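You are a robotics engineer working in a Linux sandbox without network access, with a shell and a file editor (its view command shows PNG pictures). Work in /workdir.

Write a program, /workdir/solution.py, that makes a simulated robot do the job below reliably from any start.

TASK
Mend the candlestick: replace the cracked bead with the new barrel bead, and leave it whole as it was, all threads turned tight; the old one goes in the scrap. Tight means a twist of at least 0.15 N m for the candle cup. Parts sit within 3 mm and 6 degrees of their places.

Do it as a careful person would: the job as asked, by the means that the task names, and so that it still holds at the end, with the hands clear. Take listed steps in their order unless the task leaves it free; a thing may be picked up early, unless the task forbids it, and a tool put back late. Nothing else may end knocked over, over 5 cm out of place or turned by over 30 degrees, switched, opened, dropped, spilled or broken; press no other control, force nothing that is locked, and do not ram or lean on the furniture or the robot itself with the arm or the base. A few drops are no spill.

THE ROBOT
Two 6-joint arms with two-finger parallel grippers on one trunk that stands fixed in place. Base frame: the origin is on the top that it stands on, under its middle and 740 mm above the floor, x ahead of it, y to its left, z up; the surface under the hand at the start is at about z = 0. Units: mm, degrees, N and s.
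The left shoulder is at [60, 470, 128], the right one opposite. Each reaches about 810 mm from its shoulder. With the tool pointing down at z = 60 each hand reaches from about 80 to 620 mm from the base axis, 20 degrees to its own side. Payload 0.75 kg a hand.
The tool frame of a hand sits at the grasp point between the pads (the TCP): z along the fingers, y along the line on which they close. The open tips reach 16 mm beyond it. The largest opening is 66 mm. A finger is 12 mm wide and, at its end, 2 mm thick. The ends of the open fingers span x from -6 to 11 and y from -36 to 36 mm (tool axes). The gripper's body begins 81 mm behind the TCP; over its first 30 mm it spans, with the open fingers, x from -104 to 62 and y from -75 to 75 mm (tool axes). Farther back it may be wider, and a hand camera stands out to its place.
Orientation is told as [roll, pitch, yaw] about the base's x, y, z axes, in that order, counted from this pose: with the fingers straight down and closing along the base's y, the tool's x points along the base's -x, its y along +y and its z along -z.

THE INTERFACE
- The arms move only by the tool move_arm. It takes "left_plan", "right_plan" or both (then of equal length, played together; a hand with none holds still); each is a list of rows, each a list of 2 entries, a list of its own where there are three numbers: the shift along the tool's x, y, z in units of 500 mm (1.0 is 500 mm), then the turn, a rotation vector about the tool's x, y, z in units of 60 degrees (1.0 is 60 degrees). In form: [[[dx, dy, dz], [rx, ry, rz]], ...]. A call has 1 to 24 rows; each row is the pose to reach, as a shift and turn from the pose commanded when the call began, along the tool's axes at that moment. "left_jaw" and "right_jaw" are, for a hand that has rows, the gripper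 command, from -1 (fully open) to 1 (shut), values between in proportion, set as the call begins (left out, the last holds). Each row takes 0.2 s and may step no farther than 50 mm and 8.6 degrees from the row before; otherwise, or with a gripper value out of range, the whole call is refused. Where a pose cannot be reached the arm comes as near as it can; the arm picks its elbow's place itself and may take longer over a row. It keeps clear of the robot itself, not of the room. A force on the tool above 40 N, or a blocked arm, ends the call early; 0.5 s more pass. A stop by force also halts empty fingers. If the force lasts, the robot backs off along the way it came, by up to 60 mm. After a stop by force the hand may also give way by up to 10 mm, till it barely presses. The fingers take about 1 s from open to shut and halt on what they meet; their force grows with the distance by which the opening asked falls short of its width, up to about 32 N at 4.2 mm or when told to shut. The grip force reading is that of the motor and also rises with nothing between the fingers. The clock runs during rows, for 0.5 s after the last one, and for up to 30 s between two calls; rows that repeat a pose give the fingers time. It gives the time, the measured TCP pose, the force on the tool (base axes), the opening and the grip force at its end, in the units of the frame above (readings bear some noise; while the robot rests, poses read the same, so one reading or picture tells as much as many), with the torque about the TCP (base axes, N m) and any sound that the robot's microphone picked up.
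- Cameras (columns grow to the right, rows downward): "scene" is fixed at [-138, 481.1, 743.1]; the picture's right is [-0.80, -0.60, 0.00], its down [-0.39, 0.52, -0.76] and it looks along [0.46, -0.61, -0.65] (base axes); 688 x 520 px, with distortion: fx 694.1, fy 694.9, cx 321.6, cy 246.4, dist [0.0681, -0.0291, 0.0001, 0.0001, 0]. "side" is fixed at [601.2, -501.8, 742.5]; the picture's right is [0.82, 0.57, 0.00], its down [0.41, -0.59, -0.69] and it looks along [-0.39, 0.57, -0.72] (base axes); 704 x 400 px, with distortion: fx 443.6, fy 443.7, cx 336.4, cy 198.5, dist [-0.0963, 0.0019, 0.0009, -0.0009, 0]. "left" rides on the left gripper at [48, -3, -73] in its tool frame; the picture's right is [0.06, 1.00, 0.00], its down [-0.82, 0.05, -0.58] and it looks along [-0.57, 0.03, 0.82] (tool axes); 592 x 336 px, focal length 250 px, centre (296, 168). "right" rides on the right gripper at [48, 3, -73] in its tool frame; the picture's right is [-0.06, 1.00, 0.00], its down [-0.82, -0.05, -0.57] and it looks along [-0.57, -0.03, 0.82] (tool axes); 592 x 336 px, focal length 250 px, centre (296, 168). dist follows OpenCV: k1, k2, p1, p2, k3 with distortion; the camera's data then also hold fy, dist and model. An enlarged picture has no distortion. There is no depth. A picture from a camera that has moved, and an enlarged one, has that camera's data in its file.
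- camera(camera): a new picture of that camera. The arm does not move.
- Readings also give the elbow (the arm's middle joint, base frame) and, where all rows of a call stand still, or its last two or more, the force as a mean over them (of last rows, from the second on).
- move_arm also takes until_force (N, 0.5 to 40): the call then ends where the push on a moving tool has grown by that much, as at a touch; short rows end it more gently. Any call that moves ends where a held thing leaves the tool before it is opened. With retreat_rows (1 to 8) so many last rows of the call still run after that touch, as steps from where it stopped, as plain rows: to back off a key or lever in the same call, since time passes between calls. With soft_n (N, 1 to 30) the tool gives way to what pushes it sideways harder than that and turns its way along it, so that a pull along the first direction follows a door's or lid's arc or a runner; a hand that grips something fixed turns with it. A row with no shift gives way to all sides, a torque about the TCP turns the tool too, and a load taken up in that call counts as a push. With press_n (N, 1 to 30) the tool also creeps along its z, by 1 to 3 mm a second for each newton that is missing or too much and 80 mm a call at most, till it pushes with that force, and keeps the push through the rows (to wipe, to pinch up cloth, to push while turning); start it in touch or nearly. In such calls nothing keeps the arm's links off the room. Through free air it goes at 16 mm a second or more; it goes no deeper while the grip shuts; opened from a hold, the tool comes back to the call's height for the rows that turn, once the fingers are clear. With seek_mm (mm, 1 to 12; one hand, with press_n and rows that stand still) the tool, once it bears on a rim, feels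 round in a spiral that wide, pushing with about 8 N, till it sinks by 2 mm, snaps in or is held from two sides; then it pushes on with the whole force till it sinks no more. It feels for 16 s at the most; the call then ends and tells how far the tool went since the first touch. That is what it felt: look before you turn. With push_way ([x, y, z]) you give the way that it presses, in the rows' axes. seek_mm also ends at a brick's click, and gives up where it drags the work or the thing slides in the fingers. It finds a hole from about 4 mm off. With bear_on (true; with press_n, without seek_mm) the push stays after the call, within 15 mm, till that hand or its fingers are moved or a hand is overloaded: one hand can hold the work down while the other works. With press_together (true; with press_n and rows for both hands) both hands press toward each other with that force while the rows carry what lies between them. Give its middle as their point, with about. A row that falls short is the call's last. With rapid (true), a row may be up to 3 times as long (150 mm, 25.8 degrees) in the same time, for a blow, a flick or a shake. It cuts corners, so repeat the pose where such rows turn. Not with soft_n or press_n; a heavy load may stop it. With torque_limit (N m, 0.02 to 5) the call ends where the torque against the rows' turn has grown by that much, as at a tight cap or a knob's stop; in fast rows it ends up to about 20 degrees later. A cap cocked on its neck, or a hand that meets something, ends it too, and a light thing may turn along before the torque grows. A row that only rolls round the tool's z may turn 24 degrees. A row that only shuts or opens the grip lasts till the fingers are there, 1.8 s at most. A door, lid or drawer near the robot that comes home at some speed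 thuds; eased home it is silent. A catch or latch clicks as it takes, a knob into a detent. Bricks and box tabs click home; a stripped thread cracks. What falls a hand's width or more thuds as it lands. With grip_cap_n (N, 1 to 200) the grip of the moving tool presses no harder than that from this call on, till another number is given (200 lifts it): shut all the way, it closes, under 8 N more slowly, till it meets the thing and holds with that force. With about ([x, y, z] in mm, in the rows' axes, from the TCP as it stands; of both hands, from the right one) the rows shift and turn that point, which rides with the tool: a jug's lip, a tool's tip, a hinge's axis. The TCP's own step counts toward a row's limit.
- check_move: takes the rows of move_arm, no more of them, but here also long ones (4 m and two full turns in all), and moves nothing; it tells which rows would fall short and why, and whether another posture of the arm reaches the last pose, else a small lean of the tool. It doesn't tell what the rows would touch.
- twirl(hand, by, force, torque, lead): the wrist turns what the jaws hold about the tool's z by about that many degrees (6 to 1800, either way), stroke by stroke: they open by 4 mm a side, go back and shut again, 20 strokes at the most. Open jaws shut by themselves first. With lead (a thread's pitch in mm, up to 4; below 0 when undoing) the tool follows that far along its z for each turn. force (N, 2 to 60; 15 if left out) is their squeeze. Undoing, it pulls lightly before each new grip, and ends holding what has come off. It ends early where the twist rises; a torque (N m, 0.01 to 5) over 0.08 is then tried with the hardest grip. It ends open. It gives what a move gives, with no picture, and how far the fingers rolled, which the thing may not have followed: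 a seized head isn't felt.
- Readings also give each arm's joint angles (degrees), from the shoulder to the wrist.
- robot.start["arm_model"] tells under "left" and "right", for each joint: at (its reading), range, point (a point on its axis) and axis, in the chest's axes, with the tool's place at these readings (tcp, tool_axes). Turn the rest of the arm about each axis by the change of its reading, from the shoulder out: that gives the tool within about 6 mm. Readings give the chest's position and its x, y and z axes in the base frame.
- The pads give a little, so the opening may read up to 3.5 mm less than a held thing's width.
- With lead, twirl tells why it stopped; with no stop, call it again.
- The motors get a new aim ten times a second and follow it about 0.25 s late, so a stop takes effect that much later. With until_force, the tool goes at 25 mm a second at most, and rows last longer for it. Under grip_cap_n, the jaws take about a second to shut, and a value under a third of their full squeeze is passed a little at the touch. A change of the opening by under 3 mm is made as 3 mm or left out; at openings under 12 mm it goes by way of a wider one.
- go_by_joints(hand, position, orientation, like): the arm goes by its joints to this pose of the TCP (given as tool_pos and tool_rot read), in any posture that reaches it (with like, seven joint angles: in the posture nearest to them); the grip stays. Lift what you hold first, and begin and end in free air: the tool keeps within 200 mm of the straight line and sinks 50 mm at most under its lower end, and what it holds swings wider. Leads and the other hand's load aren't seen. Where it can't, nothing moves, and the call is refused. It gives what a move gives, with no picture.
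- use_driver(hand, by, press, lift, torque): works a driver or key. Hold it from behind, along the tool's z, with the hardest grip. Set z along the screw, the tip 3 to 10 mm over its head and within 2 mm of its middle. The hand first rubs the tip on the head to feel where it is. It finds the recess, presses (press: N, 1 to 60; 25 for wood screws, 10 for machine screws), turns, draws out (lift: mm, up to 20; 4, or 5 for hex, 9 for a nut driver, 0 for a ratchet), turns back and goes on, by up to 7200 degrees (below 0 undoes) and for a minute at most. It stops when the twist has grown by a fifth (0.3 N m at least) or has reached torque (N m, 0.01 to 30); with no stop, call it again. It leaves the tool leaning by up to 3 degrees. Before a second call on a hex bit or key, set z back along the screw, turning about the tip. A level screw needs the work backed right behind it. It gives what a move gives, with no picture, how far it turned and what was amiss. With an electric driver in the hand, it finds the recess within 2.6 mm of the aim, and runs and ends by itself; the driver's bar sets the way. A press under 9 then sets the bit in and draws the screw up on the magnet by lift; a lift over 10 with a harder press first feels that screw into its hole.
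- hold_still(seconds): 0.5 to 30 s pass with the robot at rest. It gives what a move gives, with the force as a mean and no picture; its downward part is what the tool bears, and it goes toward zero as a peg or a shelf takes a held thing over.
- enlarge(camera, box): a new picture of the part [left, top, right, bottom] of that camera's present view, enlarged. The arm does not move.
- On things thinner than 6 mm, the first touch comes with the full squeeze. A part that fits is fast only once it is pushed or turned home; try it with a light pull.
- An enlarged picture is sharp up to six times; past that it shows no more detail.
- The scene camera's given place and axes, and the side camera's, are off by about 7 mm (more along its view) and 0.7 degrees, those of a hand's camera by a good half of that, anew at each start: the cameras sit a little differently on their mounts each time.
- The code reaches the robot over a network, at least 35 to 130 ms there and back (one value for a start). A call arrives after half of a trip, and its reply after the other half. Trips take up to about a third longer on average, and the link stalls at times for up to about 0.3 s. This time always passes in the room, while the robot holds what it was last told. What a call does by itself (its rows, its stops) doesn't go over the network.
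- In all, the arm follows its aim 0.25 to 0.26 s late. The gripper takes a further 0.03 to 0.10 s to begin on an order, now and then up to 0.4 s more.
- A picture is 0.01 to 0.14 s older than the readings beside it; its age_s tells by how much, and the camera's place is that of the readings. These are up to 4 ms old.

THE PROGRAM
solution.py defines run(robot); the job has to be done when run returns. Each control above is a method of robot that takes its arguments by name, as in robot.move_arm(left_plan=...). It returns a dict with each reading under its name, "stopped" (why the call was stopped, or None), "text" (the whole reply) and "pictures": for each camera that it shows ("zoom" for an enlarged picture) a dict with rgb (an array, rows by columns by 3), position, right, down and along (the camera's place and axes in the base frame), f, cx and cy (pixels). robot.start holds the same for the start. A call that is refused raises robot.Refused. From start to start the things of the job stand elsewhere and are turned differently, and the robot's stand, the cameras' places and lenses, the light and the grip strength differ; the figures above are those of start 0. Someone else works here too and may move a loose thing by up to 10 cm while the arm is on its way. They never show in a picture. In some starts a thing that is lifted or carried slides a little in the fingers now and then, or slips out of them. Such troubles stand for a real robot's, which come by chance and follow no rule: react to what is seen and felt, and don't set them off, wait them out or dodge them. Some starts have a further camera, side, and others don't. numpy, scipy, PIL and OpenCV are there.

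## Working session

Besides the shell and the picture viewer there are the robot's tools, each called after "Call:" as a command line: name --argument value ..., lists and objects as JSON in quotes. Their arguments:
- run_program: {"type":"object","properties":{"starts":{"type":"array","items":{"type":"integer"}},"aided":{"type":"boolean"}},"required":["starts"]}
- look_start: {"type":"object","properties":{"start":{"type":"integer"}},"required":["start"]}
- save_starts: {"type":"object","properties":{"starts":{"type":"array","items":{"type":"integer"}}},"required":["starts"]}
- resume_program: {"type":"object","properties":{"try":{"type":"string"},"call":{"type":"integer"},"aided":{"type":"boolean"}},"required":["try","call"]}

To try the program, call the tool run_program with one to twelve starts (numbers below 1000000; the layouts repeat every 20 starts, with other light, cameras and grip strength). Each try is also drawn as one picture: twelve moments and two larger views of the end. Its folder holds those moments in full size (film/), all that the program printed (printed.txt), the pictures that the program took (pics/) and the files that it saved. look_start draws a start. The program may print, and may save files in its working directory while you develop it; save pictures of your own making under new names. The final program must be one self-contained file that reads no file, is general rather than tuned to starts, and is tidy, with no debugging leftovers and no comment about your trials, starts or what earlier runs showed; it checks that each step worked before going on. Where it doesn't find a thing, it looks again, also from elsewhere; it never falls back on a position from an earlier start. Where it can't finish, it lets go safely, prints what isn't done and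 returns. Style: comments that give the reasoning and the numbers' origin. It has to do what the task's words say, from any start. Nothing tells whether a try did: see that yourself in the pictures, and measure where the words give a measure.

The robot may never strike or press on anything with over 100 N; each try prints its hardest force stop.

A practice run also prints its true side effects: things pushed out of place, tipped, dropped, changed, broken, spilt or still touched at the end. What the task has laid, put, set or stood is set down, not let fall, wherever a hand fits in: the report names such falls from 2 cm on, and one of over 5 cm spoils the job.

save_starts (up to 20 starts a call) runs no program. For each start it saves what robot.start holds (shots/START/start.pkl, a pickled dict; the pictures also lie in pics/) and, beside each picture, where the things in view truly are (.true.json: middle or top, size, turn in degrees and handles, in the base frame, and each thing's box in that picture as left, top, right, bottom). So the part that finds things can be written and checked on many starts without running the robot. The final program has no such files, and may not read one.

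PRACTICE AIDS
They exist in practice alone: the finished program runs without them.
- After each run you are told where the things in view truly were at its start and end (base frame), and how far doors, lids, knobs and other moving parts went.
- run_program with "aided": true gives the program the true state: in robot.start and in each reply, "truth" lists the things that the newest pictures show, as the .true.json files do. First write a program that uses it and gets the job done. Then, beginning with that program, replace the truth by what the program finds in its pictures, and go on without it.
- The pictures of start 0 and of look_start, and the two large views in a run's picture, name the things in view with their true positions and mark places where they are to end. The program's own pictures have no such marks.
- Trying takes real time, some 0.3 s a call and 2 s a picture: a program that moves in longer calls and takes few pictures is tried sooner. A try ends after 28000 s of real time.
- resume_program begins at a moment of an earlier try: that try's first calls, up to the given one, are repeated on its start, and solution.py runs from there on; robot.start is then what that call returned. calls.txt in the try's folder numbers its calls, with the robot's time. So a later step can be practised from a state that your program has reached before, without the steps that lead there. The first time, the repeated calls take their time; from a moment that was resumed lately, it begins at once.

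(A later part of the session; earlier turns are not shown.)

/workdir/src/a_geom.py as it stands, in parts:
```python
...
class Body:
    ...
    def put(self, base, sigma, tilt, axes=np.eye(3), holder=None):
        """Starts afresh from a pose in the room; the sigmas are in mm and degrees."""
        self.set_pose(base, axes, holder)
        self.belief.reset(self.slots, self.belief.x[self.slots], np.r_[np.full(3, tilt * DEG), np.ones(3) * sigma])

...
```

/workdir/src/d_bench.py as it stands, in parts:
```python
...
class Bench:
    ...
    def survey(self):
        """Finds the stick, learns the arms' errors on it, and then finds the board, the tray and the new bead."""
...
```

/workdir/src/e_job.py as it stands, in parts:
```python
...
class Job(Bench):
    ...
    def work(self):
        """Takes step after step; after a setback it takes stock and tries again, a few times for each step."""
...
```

```bash
cd /workdir && cat src/a_geom.py src/c_arm.py
```

```text
"""Mends the candlestick: swaps its cracked bead for the new barrel bead and screws it tight again.

The right hand unscrews the candle cup, lifts the cup, drip pan, two beads and a spacer off the rod
and sets them aside, puts the cracked bead in the scrap tray, threads the new bead and the rest back
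on in their order, and tightens the cup by feel. The left hand watches the rod from the side, and
fetches or carries what the right cannot reach.

The rod has to be met within about 2 mm, while the arms' readings are off by millimetres and
degrees. So the outlines of the parts are fitted to enlarged pictures, and every fit refines one
shared belief of where the things, the hands and the cameras truly are. Each step is checked by eye
or by the grip; after a setback the robot takes stock and goes on from how things stand.

Units are mm, degrees, N and N m, in the base frame; joint angles are kept in radians.
"""
import cv2
import numpy as np

UP = np.array([0.0, 0.0, 1.0])
DEG = np.pi / 180


class Trouble(Exception):
    """A step could not be done, nor put right."""


class Setback(Exception):
    """A step went wrong in a way that a fresh look and another try may put right."""


# ---------------------------------------------------------------- geometry

def norm(v):
    return np.linalg.norm(v, axis=-1)


def unit(v):
    return v / (norm(v)[..., None] + 1e-12)


def ramp(x, zero, one):
    return np.clip((x - zero) / (one - zero), 0, 1)


def rotation(vector):
    return cv2.Rodrigues(np.asarray(vector, float))[0]


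def rotvec(matrix):
    return cv2.Rodrigues(np.ascontiguousarray(matrix))[0].ravel()


def squared_up(axes):
    """The rotation nearest to three rounded axes."""
    u, _, vt = np.linalg.svd(np.array(axes, float).T)
    return u @ vt


def angle(a, b):
    return np.arccos(np.clip(unit(a) @ unit(b), -1, 1)) / DEG


def heading(v):
    return np.arctan2(v[1], v[0]) / DEG


def level(azimuth):
    return np.array([np.cos(azimuth * DEG), np.sin(azimuth * DEG), 0.0])


def tipped(tilt, azimuth):
    """Axes whose z leans by some degrees towards an azimuth."""
    return rotation(level(azimuth + 90) * tilt * DEG)


def from_rpy(roll, pitch, yaw):
    """Tool axes, as columns, from the interface's three angles."""
    return (rotation([0, 0, yaw * DEG]) @ rotation([0, pitch * DEG, 0])
            @ rotation([roll * DEG, 0, 0]) @ np.diag([-1.0, 1.0, -1.0]))


def to_rpy(tool):
    m = tool @ np.diag([-1.0, 1.0, -1.0])
    return [np.arctan2(m[2, 1], m[2, 2]) / DEG, -np.arcsin(m[2, 0]) / DEG, np.arctan2(m[1, 0], m[0, 0]) / DEG]


def turn_between(a, b):
    """The least rotation that takes direction a to b."""
    return rotation(unit(np.cross(a, b)) * angle(a, b) * DEG)


def hand_axes(azimuth, lean):
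    """Fingers down, leaning forward along an azimuth; the jaws close level."""
    return from_rpy(0, -lean, azimuth)


def turns_about(point, axes=np.eye(3)):
    """Twists (turn, shift at the origin) of unit turns about lines through a point."""
    return np.vstack([axes, np.cross(point, axes.T).T])


def shifts_along(axes=np.eye(3)):
    return np.vstack([np.zeros((3, 3)), axes])


# ---------------------------------------------------------------- the parts

def rounded(radius, end_radius, height, power):
    """Profile of a bead with flat ends: power 2 gives a ball, power 1 a barrel."""
    t = np.linspace(-1, 1, 11)
    r = (radius ** power - (radius ** power - end_radius ** power) * t * t) ** (1 / power)
    return np.c_[r, (t + 1) * height / 2]


# Every part is turned about its bore. Each is given as convex pieces: a colour
# and a profile of (radius, height above the part's underside) in mm, measured
# from the parts' outlines in enlarged pictures.
SHAPES = {
    'foot': [('brass', [(56.1, 0), (56.1, 7.4), (50.5, 11.3), (14, 22)])],
    'green': [('green', rounded(20.2, 12.9, 32, 2))],
    'spacer': [('brass', [(11.5, 0), (13.35, 1.8), (13.35, 10.2), (11.5, 12)])],
    'barrel': [('blue', rounded(18.0, 12.6, 30, 1))],
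    'orange': [('orange', rounded(17.0, 10.4, 27, 2))],
    'purple': [('purple', [(8.75, 0), (14.5, 6), (14.5, 14), (8.75, 20)])],
    'pan': [('brass', [(10, 0), (24.9, 2.9), (27.8, 5.1), (27.8, 14)])],
    'cup': [('brass', [(8.9, 0), (8.9, 11)]),
            ('brass', [(8.9, 11), (14.4, 15), (14.4, 35.7)]),
            ('brass', [(14.4, 35.7), (15.9, 38.4), (15.9, 40)])],
    'rod': [('steel', [(3, 0), (3, 175), (2, 176)])],
}
RING = np.array([level(a) for a in np.arange(0, 360, 6)])


class Piece:
    """A convex solid of revolution, set at a height on its body's axis."""

    def __init__(self, colour, profile, height):
        self.colour = colour
        self.r, self.z = (np.array(profile, float) + [0, height]).T
        self.points = (self.r[:, None, None] * RING + self.z[:, None, None] * UP).reshape(-1, 3)
        # A sparser cloud, some 8 mm apart, for keeping clear of it.
        heights = np.linspace(self.z[0], self.z[-1], int((self.z[-1] - self.z[0]) / 7) + 2)
        self.skin = np.vstack([r * RING[::int(np.clip(75 / r, 2, 15))] + z * UP
                               for r, z in zip(np.interp(heights, self.z, self.r), heights)])

    def contains(self, local):
        radius = np.interp(local[..., 2], self.z, self.r, left=0, right=0)
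        return local[..., 0] ** 2 + local[..., 1] ** 2 < radius ** 2


# ---------------------------------------------------------------- what is believed

class Belief:
    """One Gaussian over all that is unsure: the arms' and cameras' errors and the things' places."""

    def __init__(self):
        self.x, self.cov = np.zeros(0), np.zeros((0, 0))

    def add(self, sigma):
        slots = len(self.x) + np.arange(len(sigma))
        self.x = np.pad(self.x, (0, len(sigma)))
        self.cov = np.pad(self.cov, (0, len(sigma)))
        self.reset(slots, 0, sigma)
        return slots

    def reset(self, slots, value, sigma):
        self.x[slots] = value
        self.cov[slots, :] = 0
        self.cov[:, slots] = 0
        self.cov[slots, slots] = np.square(sigma)

    def widen(self, slots, sigma):
        self.cov[slots, slots] += np.square(sigma)

    def spread(self, slots, twists):
        """Twists that belong to some slots, as columns of the whole state."""
        out = np.zeros((6, len(self.x)))
        out[:, slots] = twists
        return out


class Body:
    """A thing turned about its z axis. It rests in the room, or rides in a hand or on another body."""

    def __init__(self, belief, name, shapes):
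        self.belief, self.name = belief, name
        self.slots = belief.add(np.ones(6))
        self.pieces = [Piece(colour, profile, height) for shape, height in shapes for colour, profile in SHAPES[shape]]
        self.skin = np.vstack([piece.skin for piece in self.pieces])
        self.height = max(piece.z[-1] for piece in self.pieces)
        self.radius = max(piece.r.max() for piece in self.pieces)
        self.axes, self.holder, self.known = np.eye(3), None, False

    def put(self, base, sigma, tilt, axes=np.eye(3), holder=None):
        """Starts afresh from a pose in the room; the sigmas are in mm and degrees."""
        self.set_pose(base, axes, holder)
        self.belief.reset(self.slots, self.belief.x[self.slots], np.r_[np.full(3, tilt * DEG), np.ones(3) * sigma])

    def set_pose(self, base, axes, holder):
        middle = base + axes[:, 2] * self.height / 2
        if holder:
            origin, frame = holder.pose()
            middle, axes = frame.T @ (middle - origin), frame.T @ axes
        self.axes, self.holder, self.known = axes, holder, True
        self.belief.x[self.slots] = np.r_[0, 0, 0, middle]

    def hand_over(self, holder):
        """Changes what it rides with, keeping all that is known of its pose."""
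        before = self.twists()
        self.set_pose(*self.pose(), holder)
        after = self.twists()
        own = after[:, self.slots].copy()
        after[:, self.slots] = 0
        change = np.eye(len(self.belief.x))
        change[self.slots] = np.linalg.solve(own, before - after)
        self.belief.cov = change @ self.belief.cov @ change.T

    def stand_at(self, z):
        """It has settled upright on a level."""
        self.axes = np.eye(3)
        self.belief.reset(self.slots[[0, 1, 2, 5]], [0, 0, 0, z + self.height / 2], [0.02 * DEG] * 3 + [0.05])

    def unsettle(self, sigma, tilt=0.0):
        self.belief.widen(self.slots, np.r_[np.full(3, tilt * DEG), np.ones(3) * sigma])

    def pose(self):
        """The middle of the underside and the axes, in the room."""
        x = self.belief.x[self.slots]
        axes = rotation(x[:3]) @ self.axes
        base = x[3:] - axes[:, 2] * self.height / 2
        if self.holder:
            origin, frame = self.holder.pose()
            return origin + frame @ base, frame @ axes
        return base, axes

    def at(self, height=0.0):
        base, axes = self.pose()
        return base + height * axes[:, 2]

    def axis(self):
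        return self.pose()[1][:, 2]

    def cloud(self):
        base, axes = self.pose()
        return base + self.skin @ axes.T

    def lowest(self):
        return self.cloud()[:, 2].min()

    def twists(self):
        frame = self.holder.pose()[1] if self.holder else np.eye(3)
        own = np.hstack([turns_about(self.at(self.height / 2), frame), shifts_along(frame)])
        return self.belief.spread(self.slots, own) + (self.holder.twists() if self.holder else 0)


# ---------------------------------------------------------------- the hand's shape

# Least and greatest corners, in tool axes, of the fingers' rail, the bracket,
# the wrist and the camera: the interface's spans, split up by the hand's pictures.
HAND_BOXES = np.array([[(-30, -75, -111), (34, 75, -81)], [(-104, -38, -140), (34, 38, -81)],
                       [(-36, -42, -240), (36, 42, -111)], [(30, -22, -111), (66, 22, -62)]], float)
FINGER_TIP = 16.0


def hand_distance(points, opening, boxes=HAND_BOXES):
    """How far points (tool axes) are from the hand. Each finger is a wedge."""
    back, out = FINGER_TIP - points[..., 2], abs(points[..., 1]) - opening / 2
    distance = np.max([-back, back - 97, -out, 0.92 * (out - np.clip(2 + 0.42 * back, 2, 25)),
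                       0.93 * (abs(points[..., 0] - 2.5) - np.clip(8.5 + 0.36 * back, 8.5, 28))], 0)
    for low, high in boxes:
        distance = np.minimum(distance, norm(np.maximum(np.maximum(low - points, points - high), 0)))
    return distance


def clear_of_floor(tcp, tool, floor):
    """A hand's pose, raised if need be to keep the fingertips' lowest corner just above a level."""
    tip = min(tcp[2] + tool[2] @ [x, 0, FINGER_TIP] for x in (-6, 11))
    return tcp + max(0, floor + 0.6 - tip) * UP, tool


def hand_corners(opening):
    boxes = [(box[i, 0], box[j, 1], box[k, 2]) for box in HAND_BOXES for i, j, k in np.ndindex(2, 2, 2)]
    fingers = [(2.5 + i * half, j * (opening / 2 + thick), z)
               for half, thick, z in ((28, 25, -38), (8.5, 2, FINGER_TIP)) for i in (-1, 1) for j in (-1, 1)]
    return np.array(boxes + fingers)


# ---------------------------------------------------------------- the arms

JOINTS = [0, 1, 3, 4, 5, 6]        # the interface lists a seventh, which is locked
FULL_OPENING = 66.0
FULL_GRIP = 200.0                  # the cap on the grip's force that lifts any cap


class Arm:
    """One arm: where it truly is, and how to make it go where it should."""

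    def __init__(self, robot, belief, name):
        self.robot, self.belief, self.name, self.gains = robot, belief, name, np.ones(3)
        self.side = 1 if name == 'left' else -1
        model, start = robot.start['arm_model'][name], robot.start
        chest, chest_axes = np.array(start['chest position']), squared_up(start['chest axes'])
        self.zero = np.array(model['at'])[JOINTS] * DEG
        self.limits = np.array(model['range'])[JOINTS] * DEG
        self.pivots = chest + np.array(model['point'])[JOINTS] @ chest_axes.T
        self.hinges = unit(np.array(model['axis'])[JOINTS] @ chest_axes.T)
        self.zero_pose = chest + chest_axes @ model['tcp'], chest_axes @ squared_up(model['tool_axes'])
        self.shoulder = self.pivots[1]
        # The hand's camera in tool axes, as the interface gives it.
        self.lens = np.array([47.7, -2.85 * self.side, -73.1])
        self.lens_axes = squared_up([[0.06 * self.side, 0.9982, 0], [-0.8165, 0.049 * self.side, -0.5752],
                                     [-0.574, 0.0345 * self.side, 0.818]])
        # Why the readings are off: the joints' zeros (most at the wrist), bending
        # under weight, how the arm stands, how the camera sits, and a small
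        # remainder that is new at every pose.
        self.offsets = belief.add(np.array([1, 0.7, 0.7, 3, 2.5, 2]) * DEG)
        self.bending = belief.add(np.array([0.02, 0.25, 0.4, 1, 1, 0.02]) * DEG)
        self.stand = belief.add([0.5 * DEG] * 3 + [3] * 3)
        self.mount = belief.add([0.45 * DEG] * 3 + [6] * 3)
        self.remainder = belief.add([0.08 * DEG] * 3 + [0.3] * 3)
        # Why a joint rests off its command (degrees): sag per unit of load, half
        # the width of its friction band, that band's growth with the arm's reach,
        # and a drifting rest. These starting values are refined at every move.
        self.lag = np.array([[0, 0.28, 0, 0], [0.44, 0.02, 0.31, 0], [0.38, 0.16, 0.17, 0],
                             [1.3, 0.15, 0, 0], [0.8, 0.17, 0, 0], [0, 0.2, 0, 0]]) * DEG
        self.lag_cov = np.tile(np.diag(np.array([0.05, 0.06, 0.03, 0.3]) * DEG) ** 2, (6, 1, 1))
        self.q, self.bias, self.way = self.zero.copy(), np.zeros(6), np.zeros(6)
        self.jaw, self.other, self.pose_key = -1.0, None, None
        self.read(start)
        self.command = self.command_for(self.q, self.way)

    # -- kinematics

    def chain(self, q):
        """TCP, tool axes, and each joint's point and axis, at these joint angles."""
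        turn, shift, pivots, hinges = np.eye(3), np.zeros(3), np.empty((6, 3)), np.empty((6, 3))
        for j in range(6):
            pivots[j], hinges[j] = turn @ self.pivots[j] + shift, turn @ self.hinges[j]
            turn = turn @ rotation(self.hinges[j] * (q[j] - self.zero[j]))
            shift = pivots[j] - turn @ self.pivots[j]
        return turn @ self.zero_pose[0] + shift, turn @ self.zero_pose[1], pivots, hinges

    def solve(self, tcp, tool, q):
        """Joint angles near q that give a pose, and by how many mm they miss it."""
        q = q.copy()
        for _ in range(40):
            at, axes, pivots, hinges = self.chain(q)
            miss = np.r_[tcp - at, 200 * rotvec(tool @ axes.T)]
            if norm(miss) < 0.01:
                break
            jacobian = np.vstack([np.cross(hinges, at - pivots).T, 200 * hinges.T])
            step = np.linalg.solve(jacobian.T @ jacobian + 4 * np.eye(6), jacobian.T @ miss)
            q += step * min(1, 0.3 / abs(step).max())
        return q, norm(miss)

    def weight_on(self, q):
        """The arm's own weight on each joint, in units of a 300 mm lever."""
        tcp, _, pivots, hinges = self.chain(q)
        lever = np.cross(UP, hinges)
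        return sum(share * ((point - pivots) * lever).sum(1) * (np.arange(6) <= last)
                   for point, share, last in ((pivots[2], 0.3, 1), (pivots[4], 0.7, 2), (tcp, 0.7, 4))) / -300

    def true_chain(self, q):
        x = self.belief.x
        tcp, tool, pivots, hinges = self.chain(q + x[self.offsets] + x[self.bending] * self.weight_on(q))
        turn = rotation(x[self.stand[:3]])
        shift = self.shoulder + x[self.stand[3:]] - turn @ self.shoulder
        return turn @ tcp + shift, turn @ tool, pivots @ turn.T + shift, hinges @ turn.T

    def readings_for(self, tcp, tool, near):
        """The joint readings at which the hand truly has this pose, and by how much they miss."""
        x = self.belief.x
        turn = rotation(x[self.stand[:3]])
        q, miss = self.solve(self.shoulder + turn.T @ (tcp - self.shoulder - x[self.stand[3:]]),
                             turn.T @ tool, near + x[self.offsets])
        return q - x[self.offsets] - x[self.bending] * self.weight_on(q - x[self.offsets]), miss

    def posture(self, tcp, tool, elbow=22):
        """Readings for a pose, elbow up and wrist bent down; None if it is out of easy reach.

        The straighter the elbow, the less exactly the hand follows, so fine work asks for more bend.
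        """
        bearing = heading(tcp - 150 * tool[:, 2] - self.shoulder)
        roll = (heading(np.cross(tool[:, 1], UP)) - bearing + 180) % 360 - 180
        q, miss = self.readings_for(tcp, tool, np.array([-self.side * bearing, 0, 85, 0, 60, self.side * roll]) * DEG)
        return q if miss < 0.5 and self.easy(q) and q[2] > elbow * DEG else None

    def easy(self, q):
        """Off the joints' stops, neither elbow nor wrist straight, and not folded onto the arm's own foot."""
        return ((q > self.limits[:, 0] + 4 * DEG).all() and (q < self.limits[:, 1] - 4 * DEG).all()
                and 22 * DEG < q[2] < 160 * DEG and q[4] > 12 * DEG and abs(q[3]) < 100 * DEG)

    def pose(self):
        """The true TCP and tool axes, as far as is known."""
        key = self.q.tobytes() + self.belief.x[self.offsets[0]:self.remainder[-1] + 1].tobytes()
        if key != self.pose_key:
            tcp, tool, _, _ = self.true_chain(self.q)
            x = self.belief.x[self.remainder]
            self.pose_key, self.pose_now = key, (tcp + x[3:], rotation(x[:3]) @ tool)
        return self.pose_now

    def twists(self):
        """How the tool's pose depends on the belief."""
        tcp, _, pivots, hinges = self.true_chain(self.q)
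        joints = np.vstack([hinges.T, np.cross(pivots, hinges).T])
        return self.belief.spread(
            np.r_[self.offsets, self.bending, self.stand, self.remainder],
            np.hstack([joints, joints * self.weight_on(self.q), turns_about(self.shoulder), shifts_along(),
                       turns_about(tcp), shifts_along()]))

    def camera_pose(self, view=None):
        tcp, tool = self.pose()
        x = self.belief.x[self.mount]
        return tcp + tool @ (self.lens + x[3:]), tool @ rotation(x[:3]) @ self.lens_axes

    def camera_twists(self, view):
        tool = self.pose()[1]
        mount = np.hstack([turns_about(view.place, tool), shifts_along(tool)])
        return self.twists() + self.belief.spread(self.mount, mount)

    # -- readings

    def read(self, reply):
        self.reply, self.opening = reply, reply[self.name + '_grip_width']
        told = self.solve(np.array(reply[self.name + '_tool_pos']), from_rpy(*reply[self.name + '_tool_rot']),
                          np.array(reply[self.name + '_joint angles'])[JOINTS] * DEG)[0]
        if abs(told + self.bias - self.q).max() > 0.5 * DEG:
            self.belief.reset(self.remainder, 0, [0.08 * DEG] * 3 + [0.3] * 3)
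            self.belief.widen(self.offsets, 0.01 * DEG)
        self.q = told + self.bias

    def read_view(self, view):
        """A picture carries the camera's place, which is a fresher reading of the arm."""
        tool = view.given_axes @ self.lens_axes.T
        q = self.solve(view.given_place - tool @ self.lens, tool, self.q)[0]
        note('reread', self, q)
        self.q, self.bias = q, self.bias + 0.25 * (q - self.q)

    def twist(self):
        """Torque (N m) about the vertical, from the last joint alone, as the others' friction is far greater.

        It is above zero when turning clockwise is resisted.
        """
        along = self.chain(self.q)[1][:, 2]
        return along @ self.reply[self.name + '_ft_torque'] / along[2]

    # -- moving

    def lag_terms(self, q, way):
        weight = self.weight_on(q)
        return np.c_[weight, -way, -way * abs(weight[1]), np.ones(6)]

    def command_for(self, q, way):
        """The command at which the joints come to rest at q, each arriving the given way (-1, 0, 1)."""
        return q - (self.lag * self.lag_terms(q, way)).sum(1)

    def learn_lag(self):
        terms = self.lag_terms(self.q, self.way)
        self.lag_cov[:, 3, 3] += (0.04 * DEG) ** 2
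        for j in np.flatnonzero(self.way):
            spread = self.lag_cov[j] @ terms[j]
            gain = spread / (terms[j] @ spread + (0.1 * DEG) ** 2)
            self.lag[j] += gain * (self.q[j] - self.command[j] - self.lag[j] @ terms[j])
            self.lag_cov[j] -= np.outer(gain, spread)

    def take_reply(self, reply):
        self.read(reply)
        self.other.read(reply)
        note('move', self, reply)

    def anchor(self):
        """Rows count from the commanded pose, which isn't told at the start or after a stop: sets it outright."""
        self.way = np.zeros(6)
        self.command = self.command_for(self.q, self.way)
        tcp, tool = self.chain(self.command)[:2]
        try:
            self.take_reply(self.robot.go_by_joints(hand=self.name, position=tcp.tolist(), orientation=to_rpy(tool),
                                                    like=np.insert(self.command / DEG, 2, 0).tolist()))
        except self.robot.Refused:
            self.lag_cov[:, 3, 3] += (0.5 * DEG) ** 2

    def send(self, commands, **options):
        """Plays commanded joint angles as rows."""
        for first in range(0, len(commands), 24):
            tcp, tool = self.chain(self.command)[:2]
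            rows = []
            for q in commands[first:first + 24]:
                at, axes = self.chain(q)[:2]
                rows.append([(tool.T @ (at - tcp) / 500).tolist(), (rotvec(tool.T @ axes) / (60 * DEG)).tolist()])
            reply = self.robot.move_arm(**{self.name + '_plan': rows, self.name + '_jaw': self.jaw}, **options)
            self.command = q
            self.take_reply(reply)
            if reply['stopped'] or 'short by' in reply['text']:
                self.anchor()
                raise Setback('the %s arm was stopped: %s' % (self.name, reply['stopped'] or 'out of reach'))

    def follow(self, path, free=True):
        """Goes through joint readings, one a row, leading each joint by its friction band."""
        commands, last = [], self.q
        for q in path:
            moves = abs(q - last) > 0.06 * DEG
            self.way = np.where(moves, np.sign(q - last), self.way)
            last = np.where(moves, q, last)
            commands.append(self.command_for(q, self.way))
        self.send(self.paced(commands + commands[-1:]))
        if free:
            self.learn_lag()

    def paced(self, commands):
        """Splits steps that would pass a row's limits of 50 mm and 8.6 degrees."""
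        out, last = [], self.command
        for q in commands:
            (a, a_axes), (b, b_axes) = self.chain(last)[:2], self.chain(q)[:2]
            count = int(max(norm(b - a) / 44, norm(rotvec(a_axes.T @ b_axes)) / (7.5 * DEG))) + 1
            out += [last + (q - last) * k / count for k in range(1, count + 1)]
            last = q
        return out

    def swing(self, postures):
        """Goes through postures by the joints, easing in and out of each so as not to cut corners."""
        path = []
        for a, b in zip([self.q] + postures, postures):
            count = int(max(norm(self.chain(b)[0] - self.chain(a)[0]) / 30, abs(b - a).max() / (5.5 * DEG))) + 2
            t = np.arange(1, count + 1) / count
            path += [a + (b - a) * k for k in 0.3 * t + 0.7 * t * t * (3 - 2 * t)]
        self.follow(path)

    def glide(self, tcp, tool, step=10, free=True):
        """Goes along a straight line, slowing at the end so as not to overshoot."""
        at, axes = self.pose()
        remainder = at - self.true_chain(self.q)[0]
        turn = rotvec(tool @ axes.T)
        length, left = max(norm(tcp - at), 120 * norm(turn)), [0.0, 1.0]
        while left[-1] < length:
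            left.append(left[-1] + min(step, left[-1] + 1))
        path = [self.q]
        for t in 1 - np.array(left[-2::-1]) / left[-1]:
            q, miss = self.readings_for(at + t * (tcp - at) - remainder, rotation(t * turn) @ axes, path[-1])
            if miss > 0.5:
                raise Setback('the %s arm cannot reach that far' % self.name)
            path.append(q)
        self.follow(path[1:], free)

    def shift(self, by, **options):
        tcp, tool = self.pose()
        self.glide(tcp + by, tool, **options)

    def settle(self, tcp, tool, within, tries=3):
        """Goes to a pose and corrects it until it is met within so many mm, sideways; height may be twice as far off."""
        for _ in range(tries):
            self.glide(tcp, tool)
            if norm((self.pose()[0] - tcp) * [1, 1, 0.5]) < within:
                break

    def relax(self, q=None):
        """Sets each command in the middle of its friction band, so that the arm neither creeps nor pushes."""
        self.way = np.zeros(6)
        self.send(self.paced([self.command_for(self.q if q is None else q, self.way)]))

    def press_down(self, depth):
        """Aims some mm below what the hand rests on; the soft arm then presses with about 1.3 N a mm."""
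        tcp, tool = self.true_chain(self.q)[:2]
        self.relax(self.readings_for(tcp - depth * UP, tool, self.q)[0])

    def roll_to(self, angle):
        """Turns the last joint alone to an angle in degrees; such rows may step 24 degrees."""
        goal = np.r_[self.command[:5], angle * DEG]
        count = int(abs(goal[5] - self.command[5]) / (23 * DEG)) + 1
        self.send([self.command + (goal - self.command) * min(k / count, 1) for k in range(1, count + 2)])

    def open_to(self, opening):
        """Sets the opening for the next move."""
        self.jaw = float(np.clip(1 - 2 * opening / FULL_OPENING, -1, 1))

    def set_jaws(self, opening, squeeze=FULL_GRIP):
        """Opens or shuts the jaws where the hand stands."""
        self.open_to(opening)
        self.send([self.command], grip_cap_n=squeeze)
```

```bash
cd /workdir && cat src/dev.py src/exp.py mk.sh fin.py ed.py; ls; ls runs/042_start100/pics | wc -l; grep -n "" runs/042_start100/calls.txt | sed -n '135,215p' | cut -c1-140
```

```text
# ======== development only
import os, time, pickle, sys, traceback
np.set_printoptions(precision=1,suppress=True,linewidth=220,floatmode='fixed')
DEV=dict(n=0,verbose=1,t=0,calls=0,truth=None)
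def _save(view,tag,marks):
    im=np.clip(view.rgb[:,:,::-1],0,255).astype(np.uint8).copy()
    for uv,c in marks:
        for q in uv: cv2.circle(im,(int(q[0]),int(q[1])),0,c,-1)
    DEV['n']+=1; os.makedirs('dbg',exist_ok=True); cv2.putText(im,tag,(3,im.shape[0]-5),0,.45,(0,255,255),1)
    cv2.imwrite('dbg/%03d.jpg'%DEV['n'],im,[1,90]); return DEV['n']
def log(*a):
    with open('log.txt','a') as f: print('[%d %.0f]'%(DEV['calls'],DEV['t']),*[('%.2f'%x if isinstance(x,float) else x) for x in a],file=f)
TN={'candlestick':'candlestick foot','candle cup':'candle cup','drip pan':'drip pan','purple bead':'purple cone bead','orange bead':'orange ball bead','spacer':'brass spacer','cracked bead':'cracked bead','new bead':'barrel bead'}
def terr(b):
    c=[t for t in DEV['truth'] or [] if t['name']==TN.get(b.name) and 'centre' in t]
    if not c: return ''
    m=b.at(b.height/2); t=min(c,key=lambda t:norm(m-t['centre']))
    return ' e%s t%d'%(np.round(m-t['centre']).astype(int),t['tilt'])
def note(kind,*a):
    if kind=='fit':
        views,wanted,bodies,arms,good,met,sur=a; ns=[]
        sh=' '.join('%d/%d'%tuple(m) for m in met.values())
        for v in views*int(good or not DEV.get('again')):
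            v.refresh(); ns.append(_save(v,'%s %s %s %.0f %s'%(v.camera.name,'+'.join(b.name for b in wanted),sh,sur,good),[(v.pixel(p),(255,0,255)) for _,_,p,_ in outlines(v,bodies,arms)]))
        log('  fit',ns,''.join(v.camera.name[0] for v in views),'ok' if good else 'BAD',sh,'s%.0f'%sur,'; '.join('%s %s %.1f%s'%(b.name[-5:],b.at(),angle(b.axis(),UP),terr(b)) for b in wanted))
    elif kind=='fingers':
        v,good,share,sur=a; tcp,tool=v.camera.pose(); v.refresh()
        n=_save(v,'fingers',[(v.pixel(tcp+finger_outline(v,v.camera.opening)[0]@tool.T),(255,0,255))])
        x=v.camera.belief.x[v.camera.mount]; log('  fingers',n,v.camera.name,good,'%.2f %.0f'%(share,sur),x[:3]/DEG,x[3:])
    elif kind=='move':
        arm,r=a; h=arm.name; DEV['t']=r['t']; p,R=arm.pose()
        log('    mv',h[0],p,'lean %.1f'%angle(R[:,2],-UP),'F',r[h+'_contact_force'],'Tz',float(arm.twist()),'w',r[h+'_grip_width'],'lag',(arm.q-arm.command)/DEG,extra(r) or '')
    elif kind=='step':
        log('=====',a[1]); dump(a[0],a[0].shaken)
        if a[1]==STOP: raise _Stop
        if DEV.get('at',{}).get(a[1]): globals()[DEV['at'][a[1]].pop(0)](a[0])
    elif kind=='GIVING UP': log(kind,traceback.format_exc())
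    elif kind=='reread':
        arm,q=a; d=arm.chain(q)[0]-arm.chain(arm.q)[0]; log('    rr',arm.name[0],d)
    else: log(kind,*a)
def extra(r):
    return [l for l in r['text'].split('\n') if not l.startswith(('t:','left_','right_','chest','left joints allow','right joints allow'))]
class Counted:
    def __init__(s,r): s._r=r
    def __getstate__(s): return {}
    def __getattr__(s,k):
        if k.startswith('_'): raise AttributeError(k)
        f=getattr(s._r,k)
        if k in ('start','Refused'): return f
        def g(**o):
            DEV['calls']+=1
            try: r=f(**o)
            except s._r.Refused as e: log('REFUSED',k,e); raise
            if k=='move_arm' and DEV.get('spy'): g2=s.camera(camera=DEV['spy'])
            if r.get('truth') and k!='move_arm':
                DEV['truth']=r['truth']
                if DEV.get('show'): log('      truth',[(t['name'][-9:],*t['centre'],t['yaw'],t['tilt']) for t in r['truth'] if 'centre' in t and any(n in t['name'] for n in DEV['show'])])
            return r
        return g
class _P(pickle.Pickler):
    def persistent_id(s,o): return o.__name__ if isinstance(o,type) and globals().get(o.__name__) is o else None
class _U(pickle.Unpickler):
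    def persistent_load(s,n): return globals()[n]
_fit=Bench.fit; _LAST=[None]
def _dumping_fit(s,views,wanted,**o):
    if DEV.get('fits',1) and _LAST[0] is not views and 'OFFLINE' not in os.environ:
        os.makedirs('fits',exist_ok=True); fr,s.frames=s.frames,None
        keep=[v.rgb for v in views]; rep=[a.reply for a in s.arms]
        for v in views: v.rgb=np.clip(v.rgb+.5,0,255).astype(np.uint8)
        for a in s.arms: a.reply=None
        _P(open('fits/%03d.pkl'%(DEV['n']+1),'wb')).dump((s,views,wanted,o,DEV['truth']))
        s.frames=fr
        for v,k in zip(views,keep): v.rgb=k
        for a,k in zip(s.arms,rep): a.reply=k
    DEV['again']=_LAST[0] is views; _LAST[0]=views
    return _fit(s,views,wanted,**o)
Bench.fit=_dumping_fit
def dump(job,k):
    os.makedirs('ck',exist_ok=True); _P(open('ck/%d.pkl'%DEV['calls'],'wb')).dump((job,k,dict(DEV)))
_run,_Job=run,Job
class _Stop(BaseException): pass
def run(robot):
    global Job
    if RESUME:
        job,first,d=_U(open('/workdir/runs/%s/ck/%d.pkl'%RESUME,'rb')).load(); job.robot._r=robot; DEV.update(d); DEV['n']=0
        for k,v in dict(shaken=first is True,rise=0.0,checked=False,lean=0,stroke=0).items(): job.__dict__.setdefault(k,v)
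        if 'bare' in job.__dict__ and job.surveyed:
            ours=(job.bare>.5)|(norm((PLAN-job.stick.at())[...,:2])<81)|(job.board.beyond(PLAN)<15)|(job.tray.beyond(PLAN)<15); job.room=cv2.distanceTransform(np.pad(ours,1).astype(np.uint8),cv2.DIST_L2,3)[1:-1,1:-1]*CELL
        for p in job.parts: p.reversible=p.name not in ('drip pan','candle cup')
    else: job=Job(Counted(robot))
    DEV.update(EXTRA)
    try:
        if 'exp' in EXTRA: return globals()[EXTRA['exp']](job)
        def once(r):
            global Job
            Job=_Job; return job
        Job=once; _run(robot)
    except _Stop: return
    except Exception as e: log(traceback.format_exc()); print('FAILED',repr(e)); return
    print('done',DEV['t'],int(time.process_time()))
def nop(job): pass
def lay(job,part,turn,high=54):
    arm=job.right
    home=part.at(); job.make_room(arm,home); job.pick_up(arm,part,-32)
    tcp,tool=arm.pose(); cloud=(part.cloud()-tcp)@tool
    axes=hand_axes(heading(home-arm.shoulder)+turn,high)
    low=min((cloud@axes[2]).min(),(hand_corners(part.width)@axes[2]).min()-8)
    goal=home-axes@part.grip_point*[1,1,0]-low*UP+UP
    job.travel(arm,job.posture(arm,goal+35*UP,axes)); arm.glide(goal,axes,step=6)
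    log('drop',part.name,part.lowest(),angle(part.axis(),UP))
    job.let_go(arm,part,None); job.picture(arm); job.picture(job.fixed[0])
    log('truth',[(t['name'],t['centre'],t['tilt']) for t in DEV['truth'] if t['name']==TN[part.name] and 'centre' in t])
    part.known=False; job.take_stock()
def lay_new(job): lay(job,job.new_bead,-50,50)
def mv_tray(job): job.tray.middle=job.tray.middle+[60,70,0]
def mv_bead(job): job.belief.x[job.new_bead.slots[3:]]+=[-10,85,0]
def mv_stick(job): job.belief.x[job.stick.slots[3:]]+=[10,60,0]
def mv_orange(job): job.belief.x[job.upper_parts[2].slots[3:]]+=[12,14,0]
#!/bin/bash
# ./mk.sh [RUN CALL] [STOP]
cd /workdir; cat src/[a-e]_*.py src/dev.py src/exp.py > solution.py
if [ -n "$2" ]; then echo "RESUME=('$1',$2)" >> solution.py; else echo "RESUME=None" >> solution.py; fi
echo "STOP='$STOP'" >> solution.py
echo "EXTRA=dict($EXTRA)" >> solution.py
python3 -m py_compile solution.py
import glob,re,ast,collections
src=''.join(open(f).read() for f in sorted(glob.glob('/workdir/src/[a-e]_*.py')))
out='\n'.join(l for l in src.split('\n') if not re.match(r'\s*note\(',l))
t=ast.parse(out); assert 'note(' not in out
open('/workdir/solution.py','w').write(out)
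names=collections.Counter(re.findall(r'\w+',out))
for n in ast.walk(t):
    if isinstance(n,(ast.FunctionDef,ast.ClassDef)) and names[n.name]<2 and not n.name.startswith('__'): print('unused def',n.name)
    if isinstance(n,ast.FunctionDef):
        st={x.id for x in ast.walk(n) if isinstance(x,ast.Name) and isinstance(x.ctx,ast.Store)}|{a.arg for a in n.args.args}
        ld={x.id for x in ast.walk(n) if isinstance(x,ast.Name) and isinstance(x.ctx,ast.Load)}
        for v in st-ld-{'_','self'}: print('unused',n.name,v)
for n in t.body:
    if isinstance(n,ast.Assign):
        for x in ast.walk(n.targets[0]):
            if isinstance(x,ast.Name) and names[x.id]<2: print('unused const',x.id)
st={x.attr for x in ast.walk(t) if isinstance(x,ast.Attribute) and isinstance(x.ctx,ast.Store)}
ld={x.attr for x in ast.walk(t) if isinstance(x,ast.Attribute) and isinstance(x.ctx,ast.Load)}
print('unused attrs',st-ld)
L=out.split('\n'); print(len(L),'lines; long:',[(i+1,len(l)) for i,l in enumerate(L) if len(l)>122])
def sub(p,pairs):
    p='/workdir/src/'+p; s=open(p).read()
    for a,b in pairs:
        assert s.count(a)==1,(p,a,s.count(a))
        s=s.replace(a,b)
    open(p,'w').write(s)
def cut(p,a,b,new):
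    p='/workdir/src/'+p; s=open(p).read(); i=s.index(a); j=s.index(b,i); open(p,'w').write(s[:i]+new+s[j:])
__pycache__
bad
e.py
e_old1.py
ed.py
ev.py
fin.py
final_037.py
final_038.py
final_041.py
fit005.pkl
fit005b.pkl
kin.py
lg.sh
lib0.py
mk.sh
mont.py
pics
runs
sc.sh
shots
solution.py
src
src_bak_021
src_bak_027
src_bak_032
src_bak_036
src_old
start0
t1.py
t10.py
t11.py
t12.py
t13.py
t14.py
t15.py
t16.py
t17.py
t18.py
t19.py
t2.py
t20.py
t21.py
t22.py
t23.py
t24.py
t3.py
t4.py
t5.py
t5b.py
t6.py
t7.py
t8.py
tl.py
tplan.py
v
vis0.py
488
135:135 209.6 s move_arm
136:136 212.8 s move_arm
137:137 216.3 s move_arm
138:138 216.3 s enlarge
139:139 216.4 s enlarge
140:140 216.5 s enlarge
141:141 216.6 s enlarge
142:142 217.2 s camera
143:143 217.3 s camera
144:144 217.4 s camera
145:145 217.5 s camera
146:146 217.7 s enlarge
147:147 217.8 s enlarge
148:148 219.8 s move_arm
149:149 223.1 s move_arm
150:150 223.2 s enlarge
151:151 223.3 s enlarge
152:152 234.9 s move_arm
153:153 237.0 s move_arm
154:154 237.1 s enlarge
155:155 237.1 s enlarge
156:156 239.2 s move_arm
157:157 242.3 s move_arm
158:158 242.3 s enlarge
159:159 242.4 s enlarge
160:160 255.9 s move_arm
161:161 257.9 s move_arm
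162:162 258.0 s enlarge
163:163 258.1 s enlarge
164:164 260.1 s move_arm
165:165 263.8 s move_arm
166:166 263.9 s enlarge
167:167 264.0 s enlarge
168:168 278.6 s move_arm
169:169 280.6 s move_arm
170:170 280.7 s camera
171:171 280.8 s camera
172:172 280.9 s camera
173:173 281.0 s camera
174:174 281.2 s enlarge
175:175 281.3 s enlarge
176:176 283.3 s move_arm
177:177 286.2 s move_arm
178:178 286.2 s enlarge
179:179 286.3 s enlarge
180:180 311.2 s move_arm
181:181 315.7 s move_arm
182:182 315.8 s enlarge
183:183 317.9 s move_arm
184:184 319.5 s move_arm
185:185 320.7 s move_arm
186:186 323.3 s move_arm
187:187 323.4 s enlarge
188:188 326.9 s move_arm
189:189 327.0 s enlarge
190:190 329.1 s move_arm
191:191 330.5 s move_arm
192:192 331.5 s move_arm
193:193 333.9 s move_arm
194:194 333.9 s enlarge
195:195 339.4 s move_arm
196:196 339.4 s enlarge
197:197 341.6 s move_arm
198:198 343.2 s move_arm
199:199 344.4 s move_arm
200:200 345.6 s move_arm
201:201 346.7 s move_arm
202:202 350.2 s move_arm
203:203 350.2 s enlarge
204:204 354.6 s move_arm
205:205 354.6 s enlarge
206:206 356.7 s move_arm
207:207 358.3 s move_arm
208:208 359.3 s move_arm
209:209 361.7 s move_arm
210:210 361.8 s enlarge
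211:211 366.1 s move_arm
212:212 366.1 s enlarge
213:213 368.5 s move_arm
214:214 369.7 s move_arm
215:215 371.2 s move_arm
```

```bash
cd /workdir && cat mont.py; ls runs/042_start100/pics | sed -n '1,400p' | grep png | awk -F_ '$1>=136 && $1<=183' | tr '\n' ' '; python3 mont.py 5 380 $(ls runs/042_start100/pics/*.png | awk -F/ '{split($NF,a,"_"); if (a[1]+0>=142 && a[1]+0<=182) print $0}')
```

```text
import sys,cv2,numpy as np
def mont(files,out,cols=3,w=None,label=True):
    ims=[cv2.imread(f) if isinstance(f,str) else f for f in files]
    if w: ims=[cv2.resize(i,(w,int(i.shape[0]*w/i.shape[1])),interpolation=cv2.INTER_AREA) for i in ims]
    H=max(i.shape[0] for i in ims);W=max(i.shape[1] for i in ims)
    rows=(len(ims)+cols-1)//cols
    o=np.zeros((rows*H,min(cols,len(ims))*W,3),np.uint8)
    for k,i in enumerate(ims):
        r,c=divmod(k,cols); o[r*H:r*H+i.shape[0],c*W:c*W+i.shape[1]]=i
        if label and isinstance(files[k],str): cv2.putText(o,files[k].split('/')[-1][:-4],(c*W+3,r*H+14),0,0.5,(0,255,255),1)
    cv2.imwrite(out,o)
if __name__=='__main__':
    mont(sys.argv[3:],'v/m.png',int(sys.argv[1]),int(sys.argv[2]) or None)
141_zoom.png 143_zoom.png 149_zoom.png 151_zoom.png 158_zoom.png 166_zoom.png 167_zoom.png 168_zoom.png 169_zoom.png 170_scene.png 171_side.png 172_left.png 173_right.png 174_zoom.png 175_zoom.png 178_zoom.png 179_zoom.png 183_zoom.png 
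```

View /workdir/v/m.png

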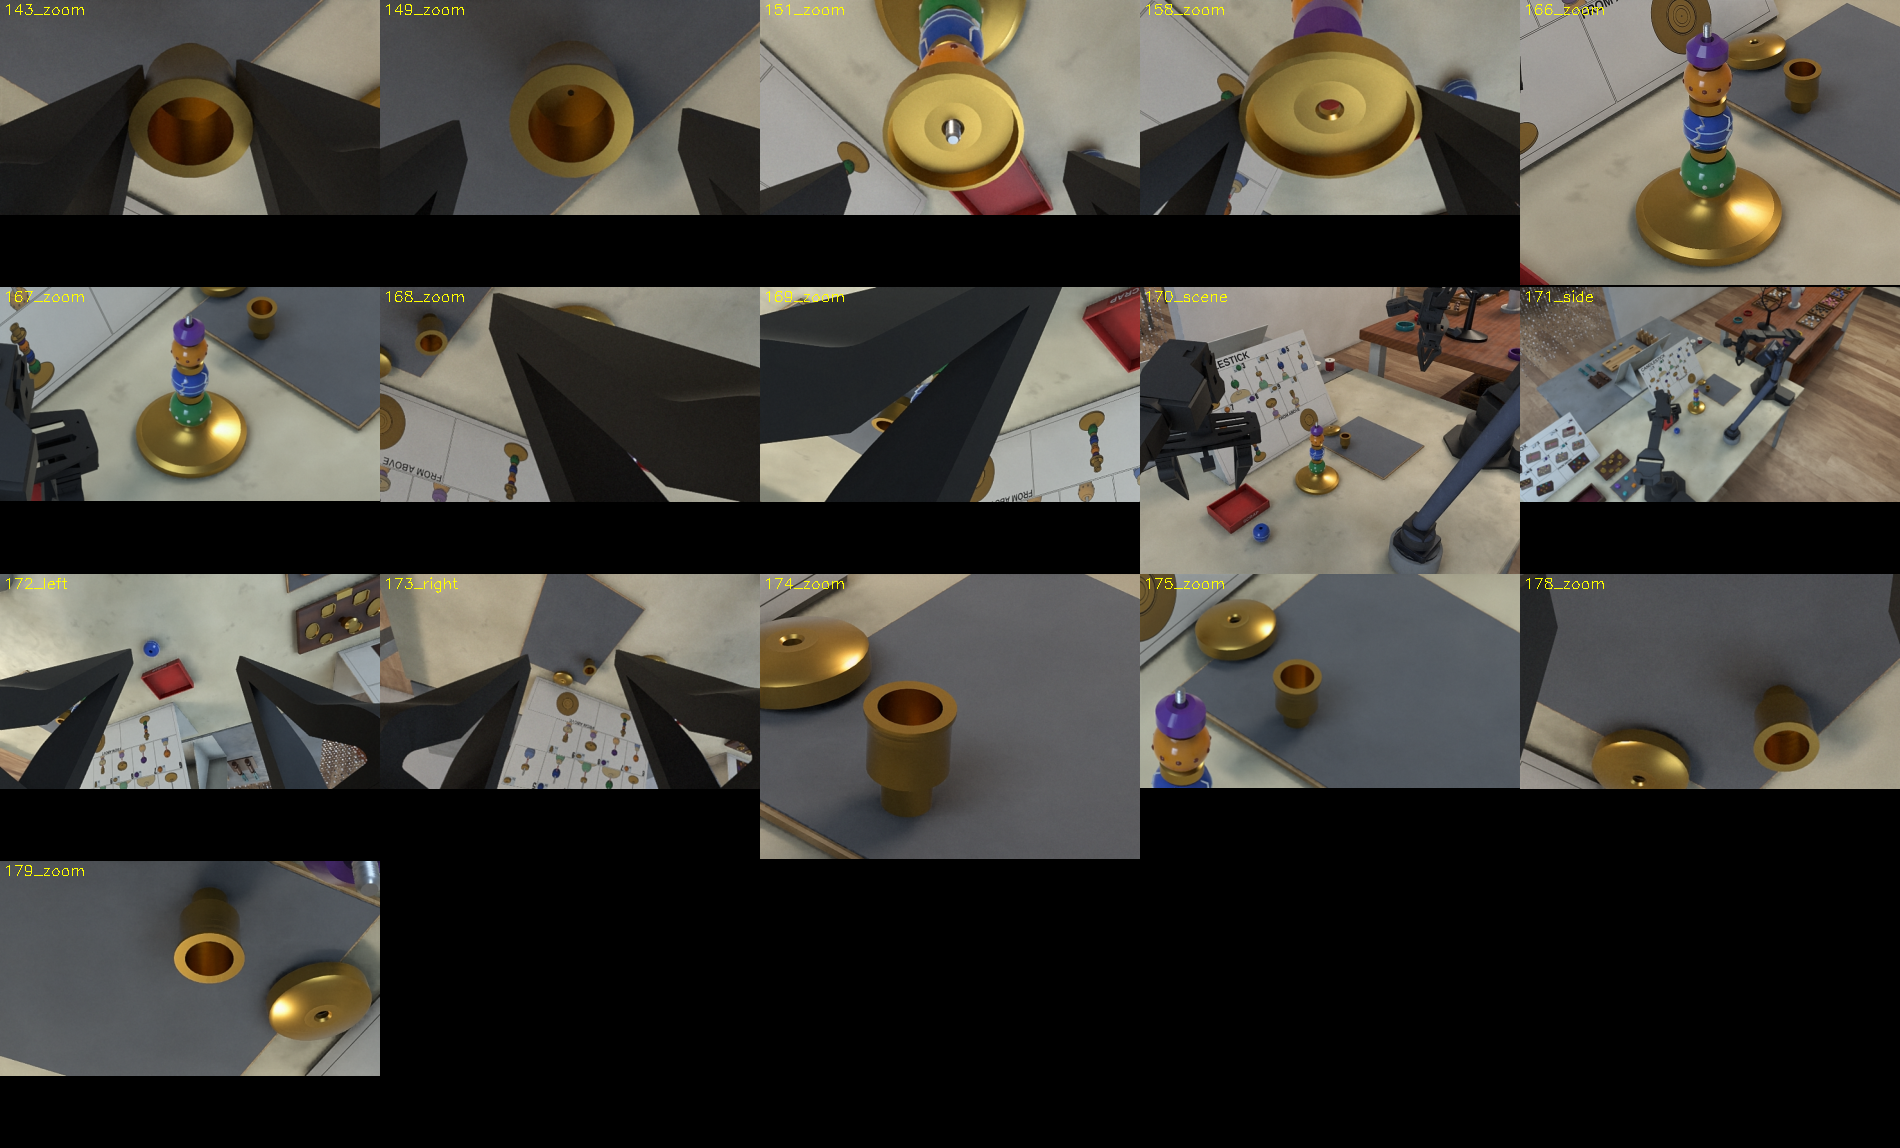

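```bash
cd /workdir && cp -r src src_bak_042 && sed -n '108,137p' runs/042_start100/calls.txt | tr '\n' ';'; echo; ls runs/042_start100/pics/*.png | sed 's/.*\///' | sed -n '60,110p' | tr '\n' ' '; cat src/b_wplan.py
```

```text
108 170.7 s move_arm;109 172.1 s move_arm;110 172.2 s enlarge;111 172.6 s enlarge;112 174.6 s move_arm;113 176.2 s move_arm;114 177.3 s move_arm;115 179.3 s move_arm;116 179.4 s enlarge;117 183.7 s move_arm;118 183.8 s enlarge;119 185.9 s move_arm;120 187.3 s move_arm;121 188.3 s move_arm;122 190.7 s move_arm;123 190.8 s enlarge;124 194.2 s move_arm;125 194.3 s enlarge;126 196.5 s move_arm;127 197.7 s move_arm;128 199.3 s move_arm;129 201.0 s move_arm;130 203.3 s move_arm;131 203.4 s enlarge;132 206.7 s move_arm;133 207.4 s go_by_joints;134 208.2 s move_arm;135 209.6 s move_arm;136 212.8 s move_arm;137 216.3 s move_arm;
203_left.png 204_right.png 205_zoom.png 206_zoom.png 209_zoom.png 210_zoom.png 214_zoom.png 219_zoom.png 221_zoom.png 227_zoom.png 229_zoom.png 237_zoom.png 239_zoom.png 244_zoom.png 247_zoom.png 254_zoom.png 256_zoom.png 262_zoom.png 264_zoom.png 269_zoom.png 271_zoom.png 272_right.png 278_zoom.png 280_zoom.png 286_zoom.png 291_zoom.png 292_zoom.png 298_zoom.png 299_zoom.png 304_zoom.png 305_zoom.png 307_zoom.png 313_zoom.png 315_zoom.png 316_zoom.png 319_zoom.png 320_zoom.png 325_zoom.png 326_zoom.png 329_zoom.png 334_zoom.png 336_zoom.png 337_zoom.png 341_zoom.png 342_zoom.png 347_zoom.png 348_zoom.png 351_zoom.png 356_zoom.png 358_zoom.png 359_zoom.png 

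# A plan of the table top in front of the robot, in cells of 4 mm.
CELL = 4.0
PLAN = np.stack(np.meshgrid(np.arange(0, 640, CELL), np.arange(-600, 600, CELL), [0.0], indexing='ij'), -1)[:, :, 0]
CREAM = np.array([1.0, 1.0, 0.91])     # the table's red, green and blue in a picture with no cast


def table_colour(view):
    """The table is pale and fills most of the plan. None if the picture shows too little of that."""
    middle = view.refresh().shows(PLAN) & (abs(PLAN[..., 0] - 280) < 180)
    if middle.sum() < 400:
        return None
    rgb = view.sample(view.pixel(PLAN))[middle] + 4
    return np.median(rgb[rgb.mean(1) >= np.median(rgb.mean(1))], 0)


def balanced(picture, camera):
    """Learns a camera's colour cast from the table in its first picture, and gives that picture without it."""
    table = table_colour(View(picture, camera))
    if table is not None:
        camera.gains = CREAM / table / np.mean(CREAM / table)
    return View(picture, camera)


def plan_view(view, z):
    """A picture laid out on the plan, as three maps from 0 to 1: bare table, dark board and red."""
    points, table = PLAN + z * UP, table_colour(view)
    seen = view.shows(points)
    if table is None:
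        return np.zeros((3,) + seen.shape)
    rgb = view.sample(view.pixel(points)) + 4
    ratio = rgb / table                # the light varies, so all is told against the table
    shade = ratio.mean(2)
    tint = (ratio - shade[..., None]) / shade[..., None]
    bare = ramp(shade, 0.62, 0.72) * ramp(norm(tint), 0.14, 0.08)
    dark = ramp(shade, 0.85, 0.75) * ramp(shade, 0.22, 0.3) * ramp(norm(tint), 0.45, 0.35)
    red = np.maximum(likeness(rgb, 'red'), likeness(rgb, 'blue') > 0.9)       # the tray may hold a bead
    return np.array([bare, dark, red]) * seen


class Rectangle:
    """A flat thing on the table: the board or the tray."""

    def __init__(self, name, size, top, shade):
        self.name, self.size, self.top, self.shade = name, np.array(size, float), top, shade
        self.middle, self.axes, self.known = None, None, False

    def find(self, views):
        """Matches its shape, with bare table around it, to some pictures. Tells whether it was found."""
        maps = np.max([plan_view(view, self.top * 0.6) for view in views], 0)
        inside, bare = maps[self.shade] * (1 - maps[0]), maps[0]
        reach = int(norm(self.size) / 2 / CELL) + 7
        grid = np.moveaxis(np.mgrid[-reach:reach + 1, -reach:reach + 1], 0, -1) * CELL
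        best = 0.62
        for yaw in np.arange(0, 180, 5.0):
            axes = rotation([0, 0, yaw * DEG])
            beyond = (abs(grid @ axes[:2, :2]) - self.size / 2).max(-1)
            body, around = beyond < 0, (beyond > 0) & (beyond < 20)
            score = (cv2.filter2D(inside, -1, body / body.sum() - around / around.sum(), borderType=cv2.BORDER_CONSTANT)
                     + cv2.filter2D(bare, -1, around / around.sum(), borderType=cv2.BORDER_CONSTANT) / 4) / 1.25
            if score.max() > best:
                best, self.middle, self.axes = score.max(), PLAN.reshape(-1, 3)[score.argmax()], axes
        note('rectangle', self.size, self.middle, best)
        self.known = best > 0.62
        return self.known

    def lies_round(self, place, views):
        """Whether the tray's red is seen round a place on its floor, where no finger or bead hides it."""
        ring = (place + np.arange(20, 33, 4)[:, None, None] * RING).reshape(-1, 3)
        self.known = False
        for view in views:
            rgb = view.refresh().sample(view.pixel(ring)[None])
            red = (likeness(rgb, 'red') > 0.5) & view.shows(ring)
            other = (rgb.max(2) > 100) & (likeness(rgb, 'blue') < 0.2) & view.shows(ring) & ~red
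            note('tray', red.sum(), other.sum())
            self.known |= red.sum() > 3 * other.sum() + 30
        return self.known

    def beyond(self, points):
        """How far points lie outside it, in plan; negative inside."""
        return (abs((points - self.middle) @ self.axes[:, :2]) - self.size / 2).max(-1)

    def rim(self):
        t = np.linspace(-0.5, 0.5, 13)
        edges = [np.c_[t, np.full(13, end)][:, ::way] for end in (-0.5, 0.5) for way in (1, -1)]
        return self.middle + (np.vstack(edges) * self.size) @ self.axes[:, :2].T + self.top * UP
```

```bash
cd /workdir && cat >> src/exp.py <<'E'
def after_slip(job):
    job.survey()
    pan=job.upper_parts[0]
    job.screwed_on=False
    job.cup.put(np.array([395,-215,6.]),5,1); pan.put(np.array([420,-200,100.]),5,1)
    job.cup.known=pan.known=False
    job.work()
E
STOP='take off the purple bead' EXTRA="exp='after_slip',show=['pan']" ./mk.sh; cat lg.sh
```

```text
#!/bin/bash
# ./lg.sh RUN [pattern to drop]
grep -v "${2:-    rr\|    mv\| route }" /workdir/runs/$1*/log.txt | cut -c1-${W:-170}
```

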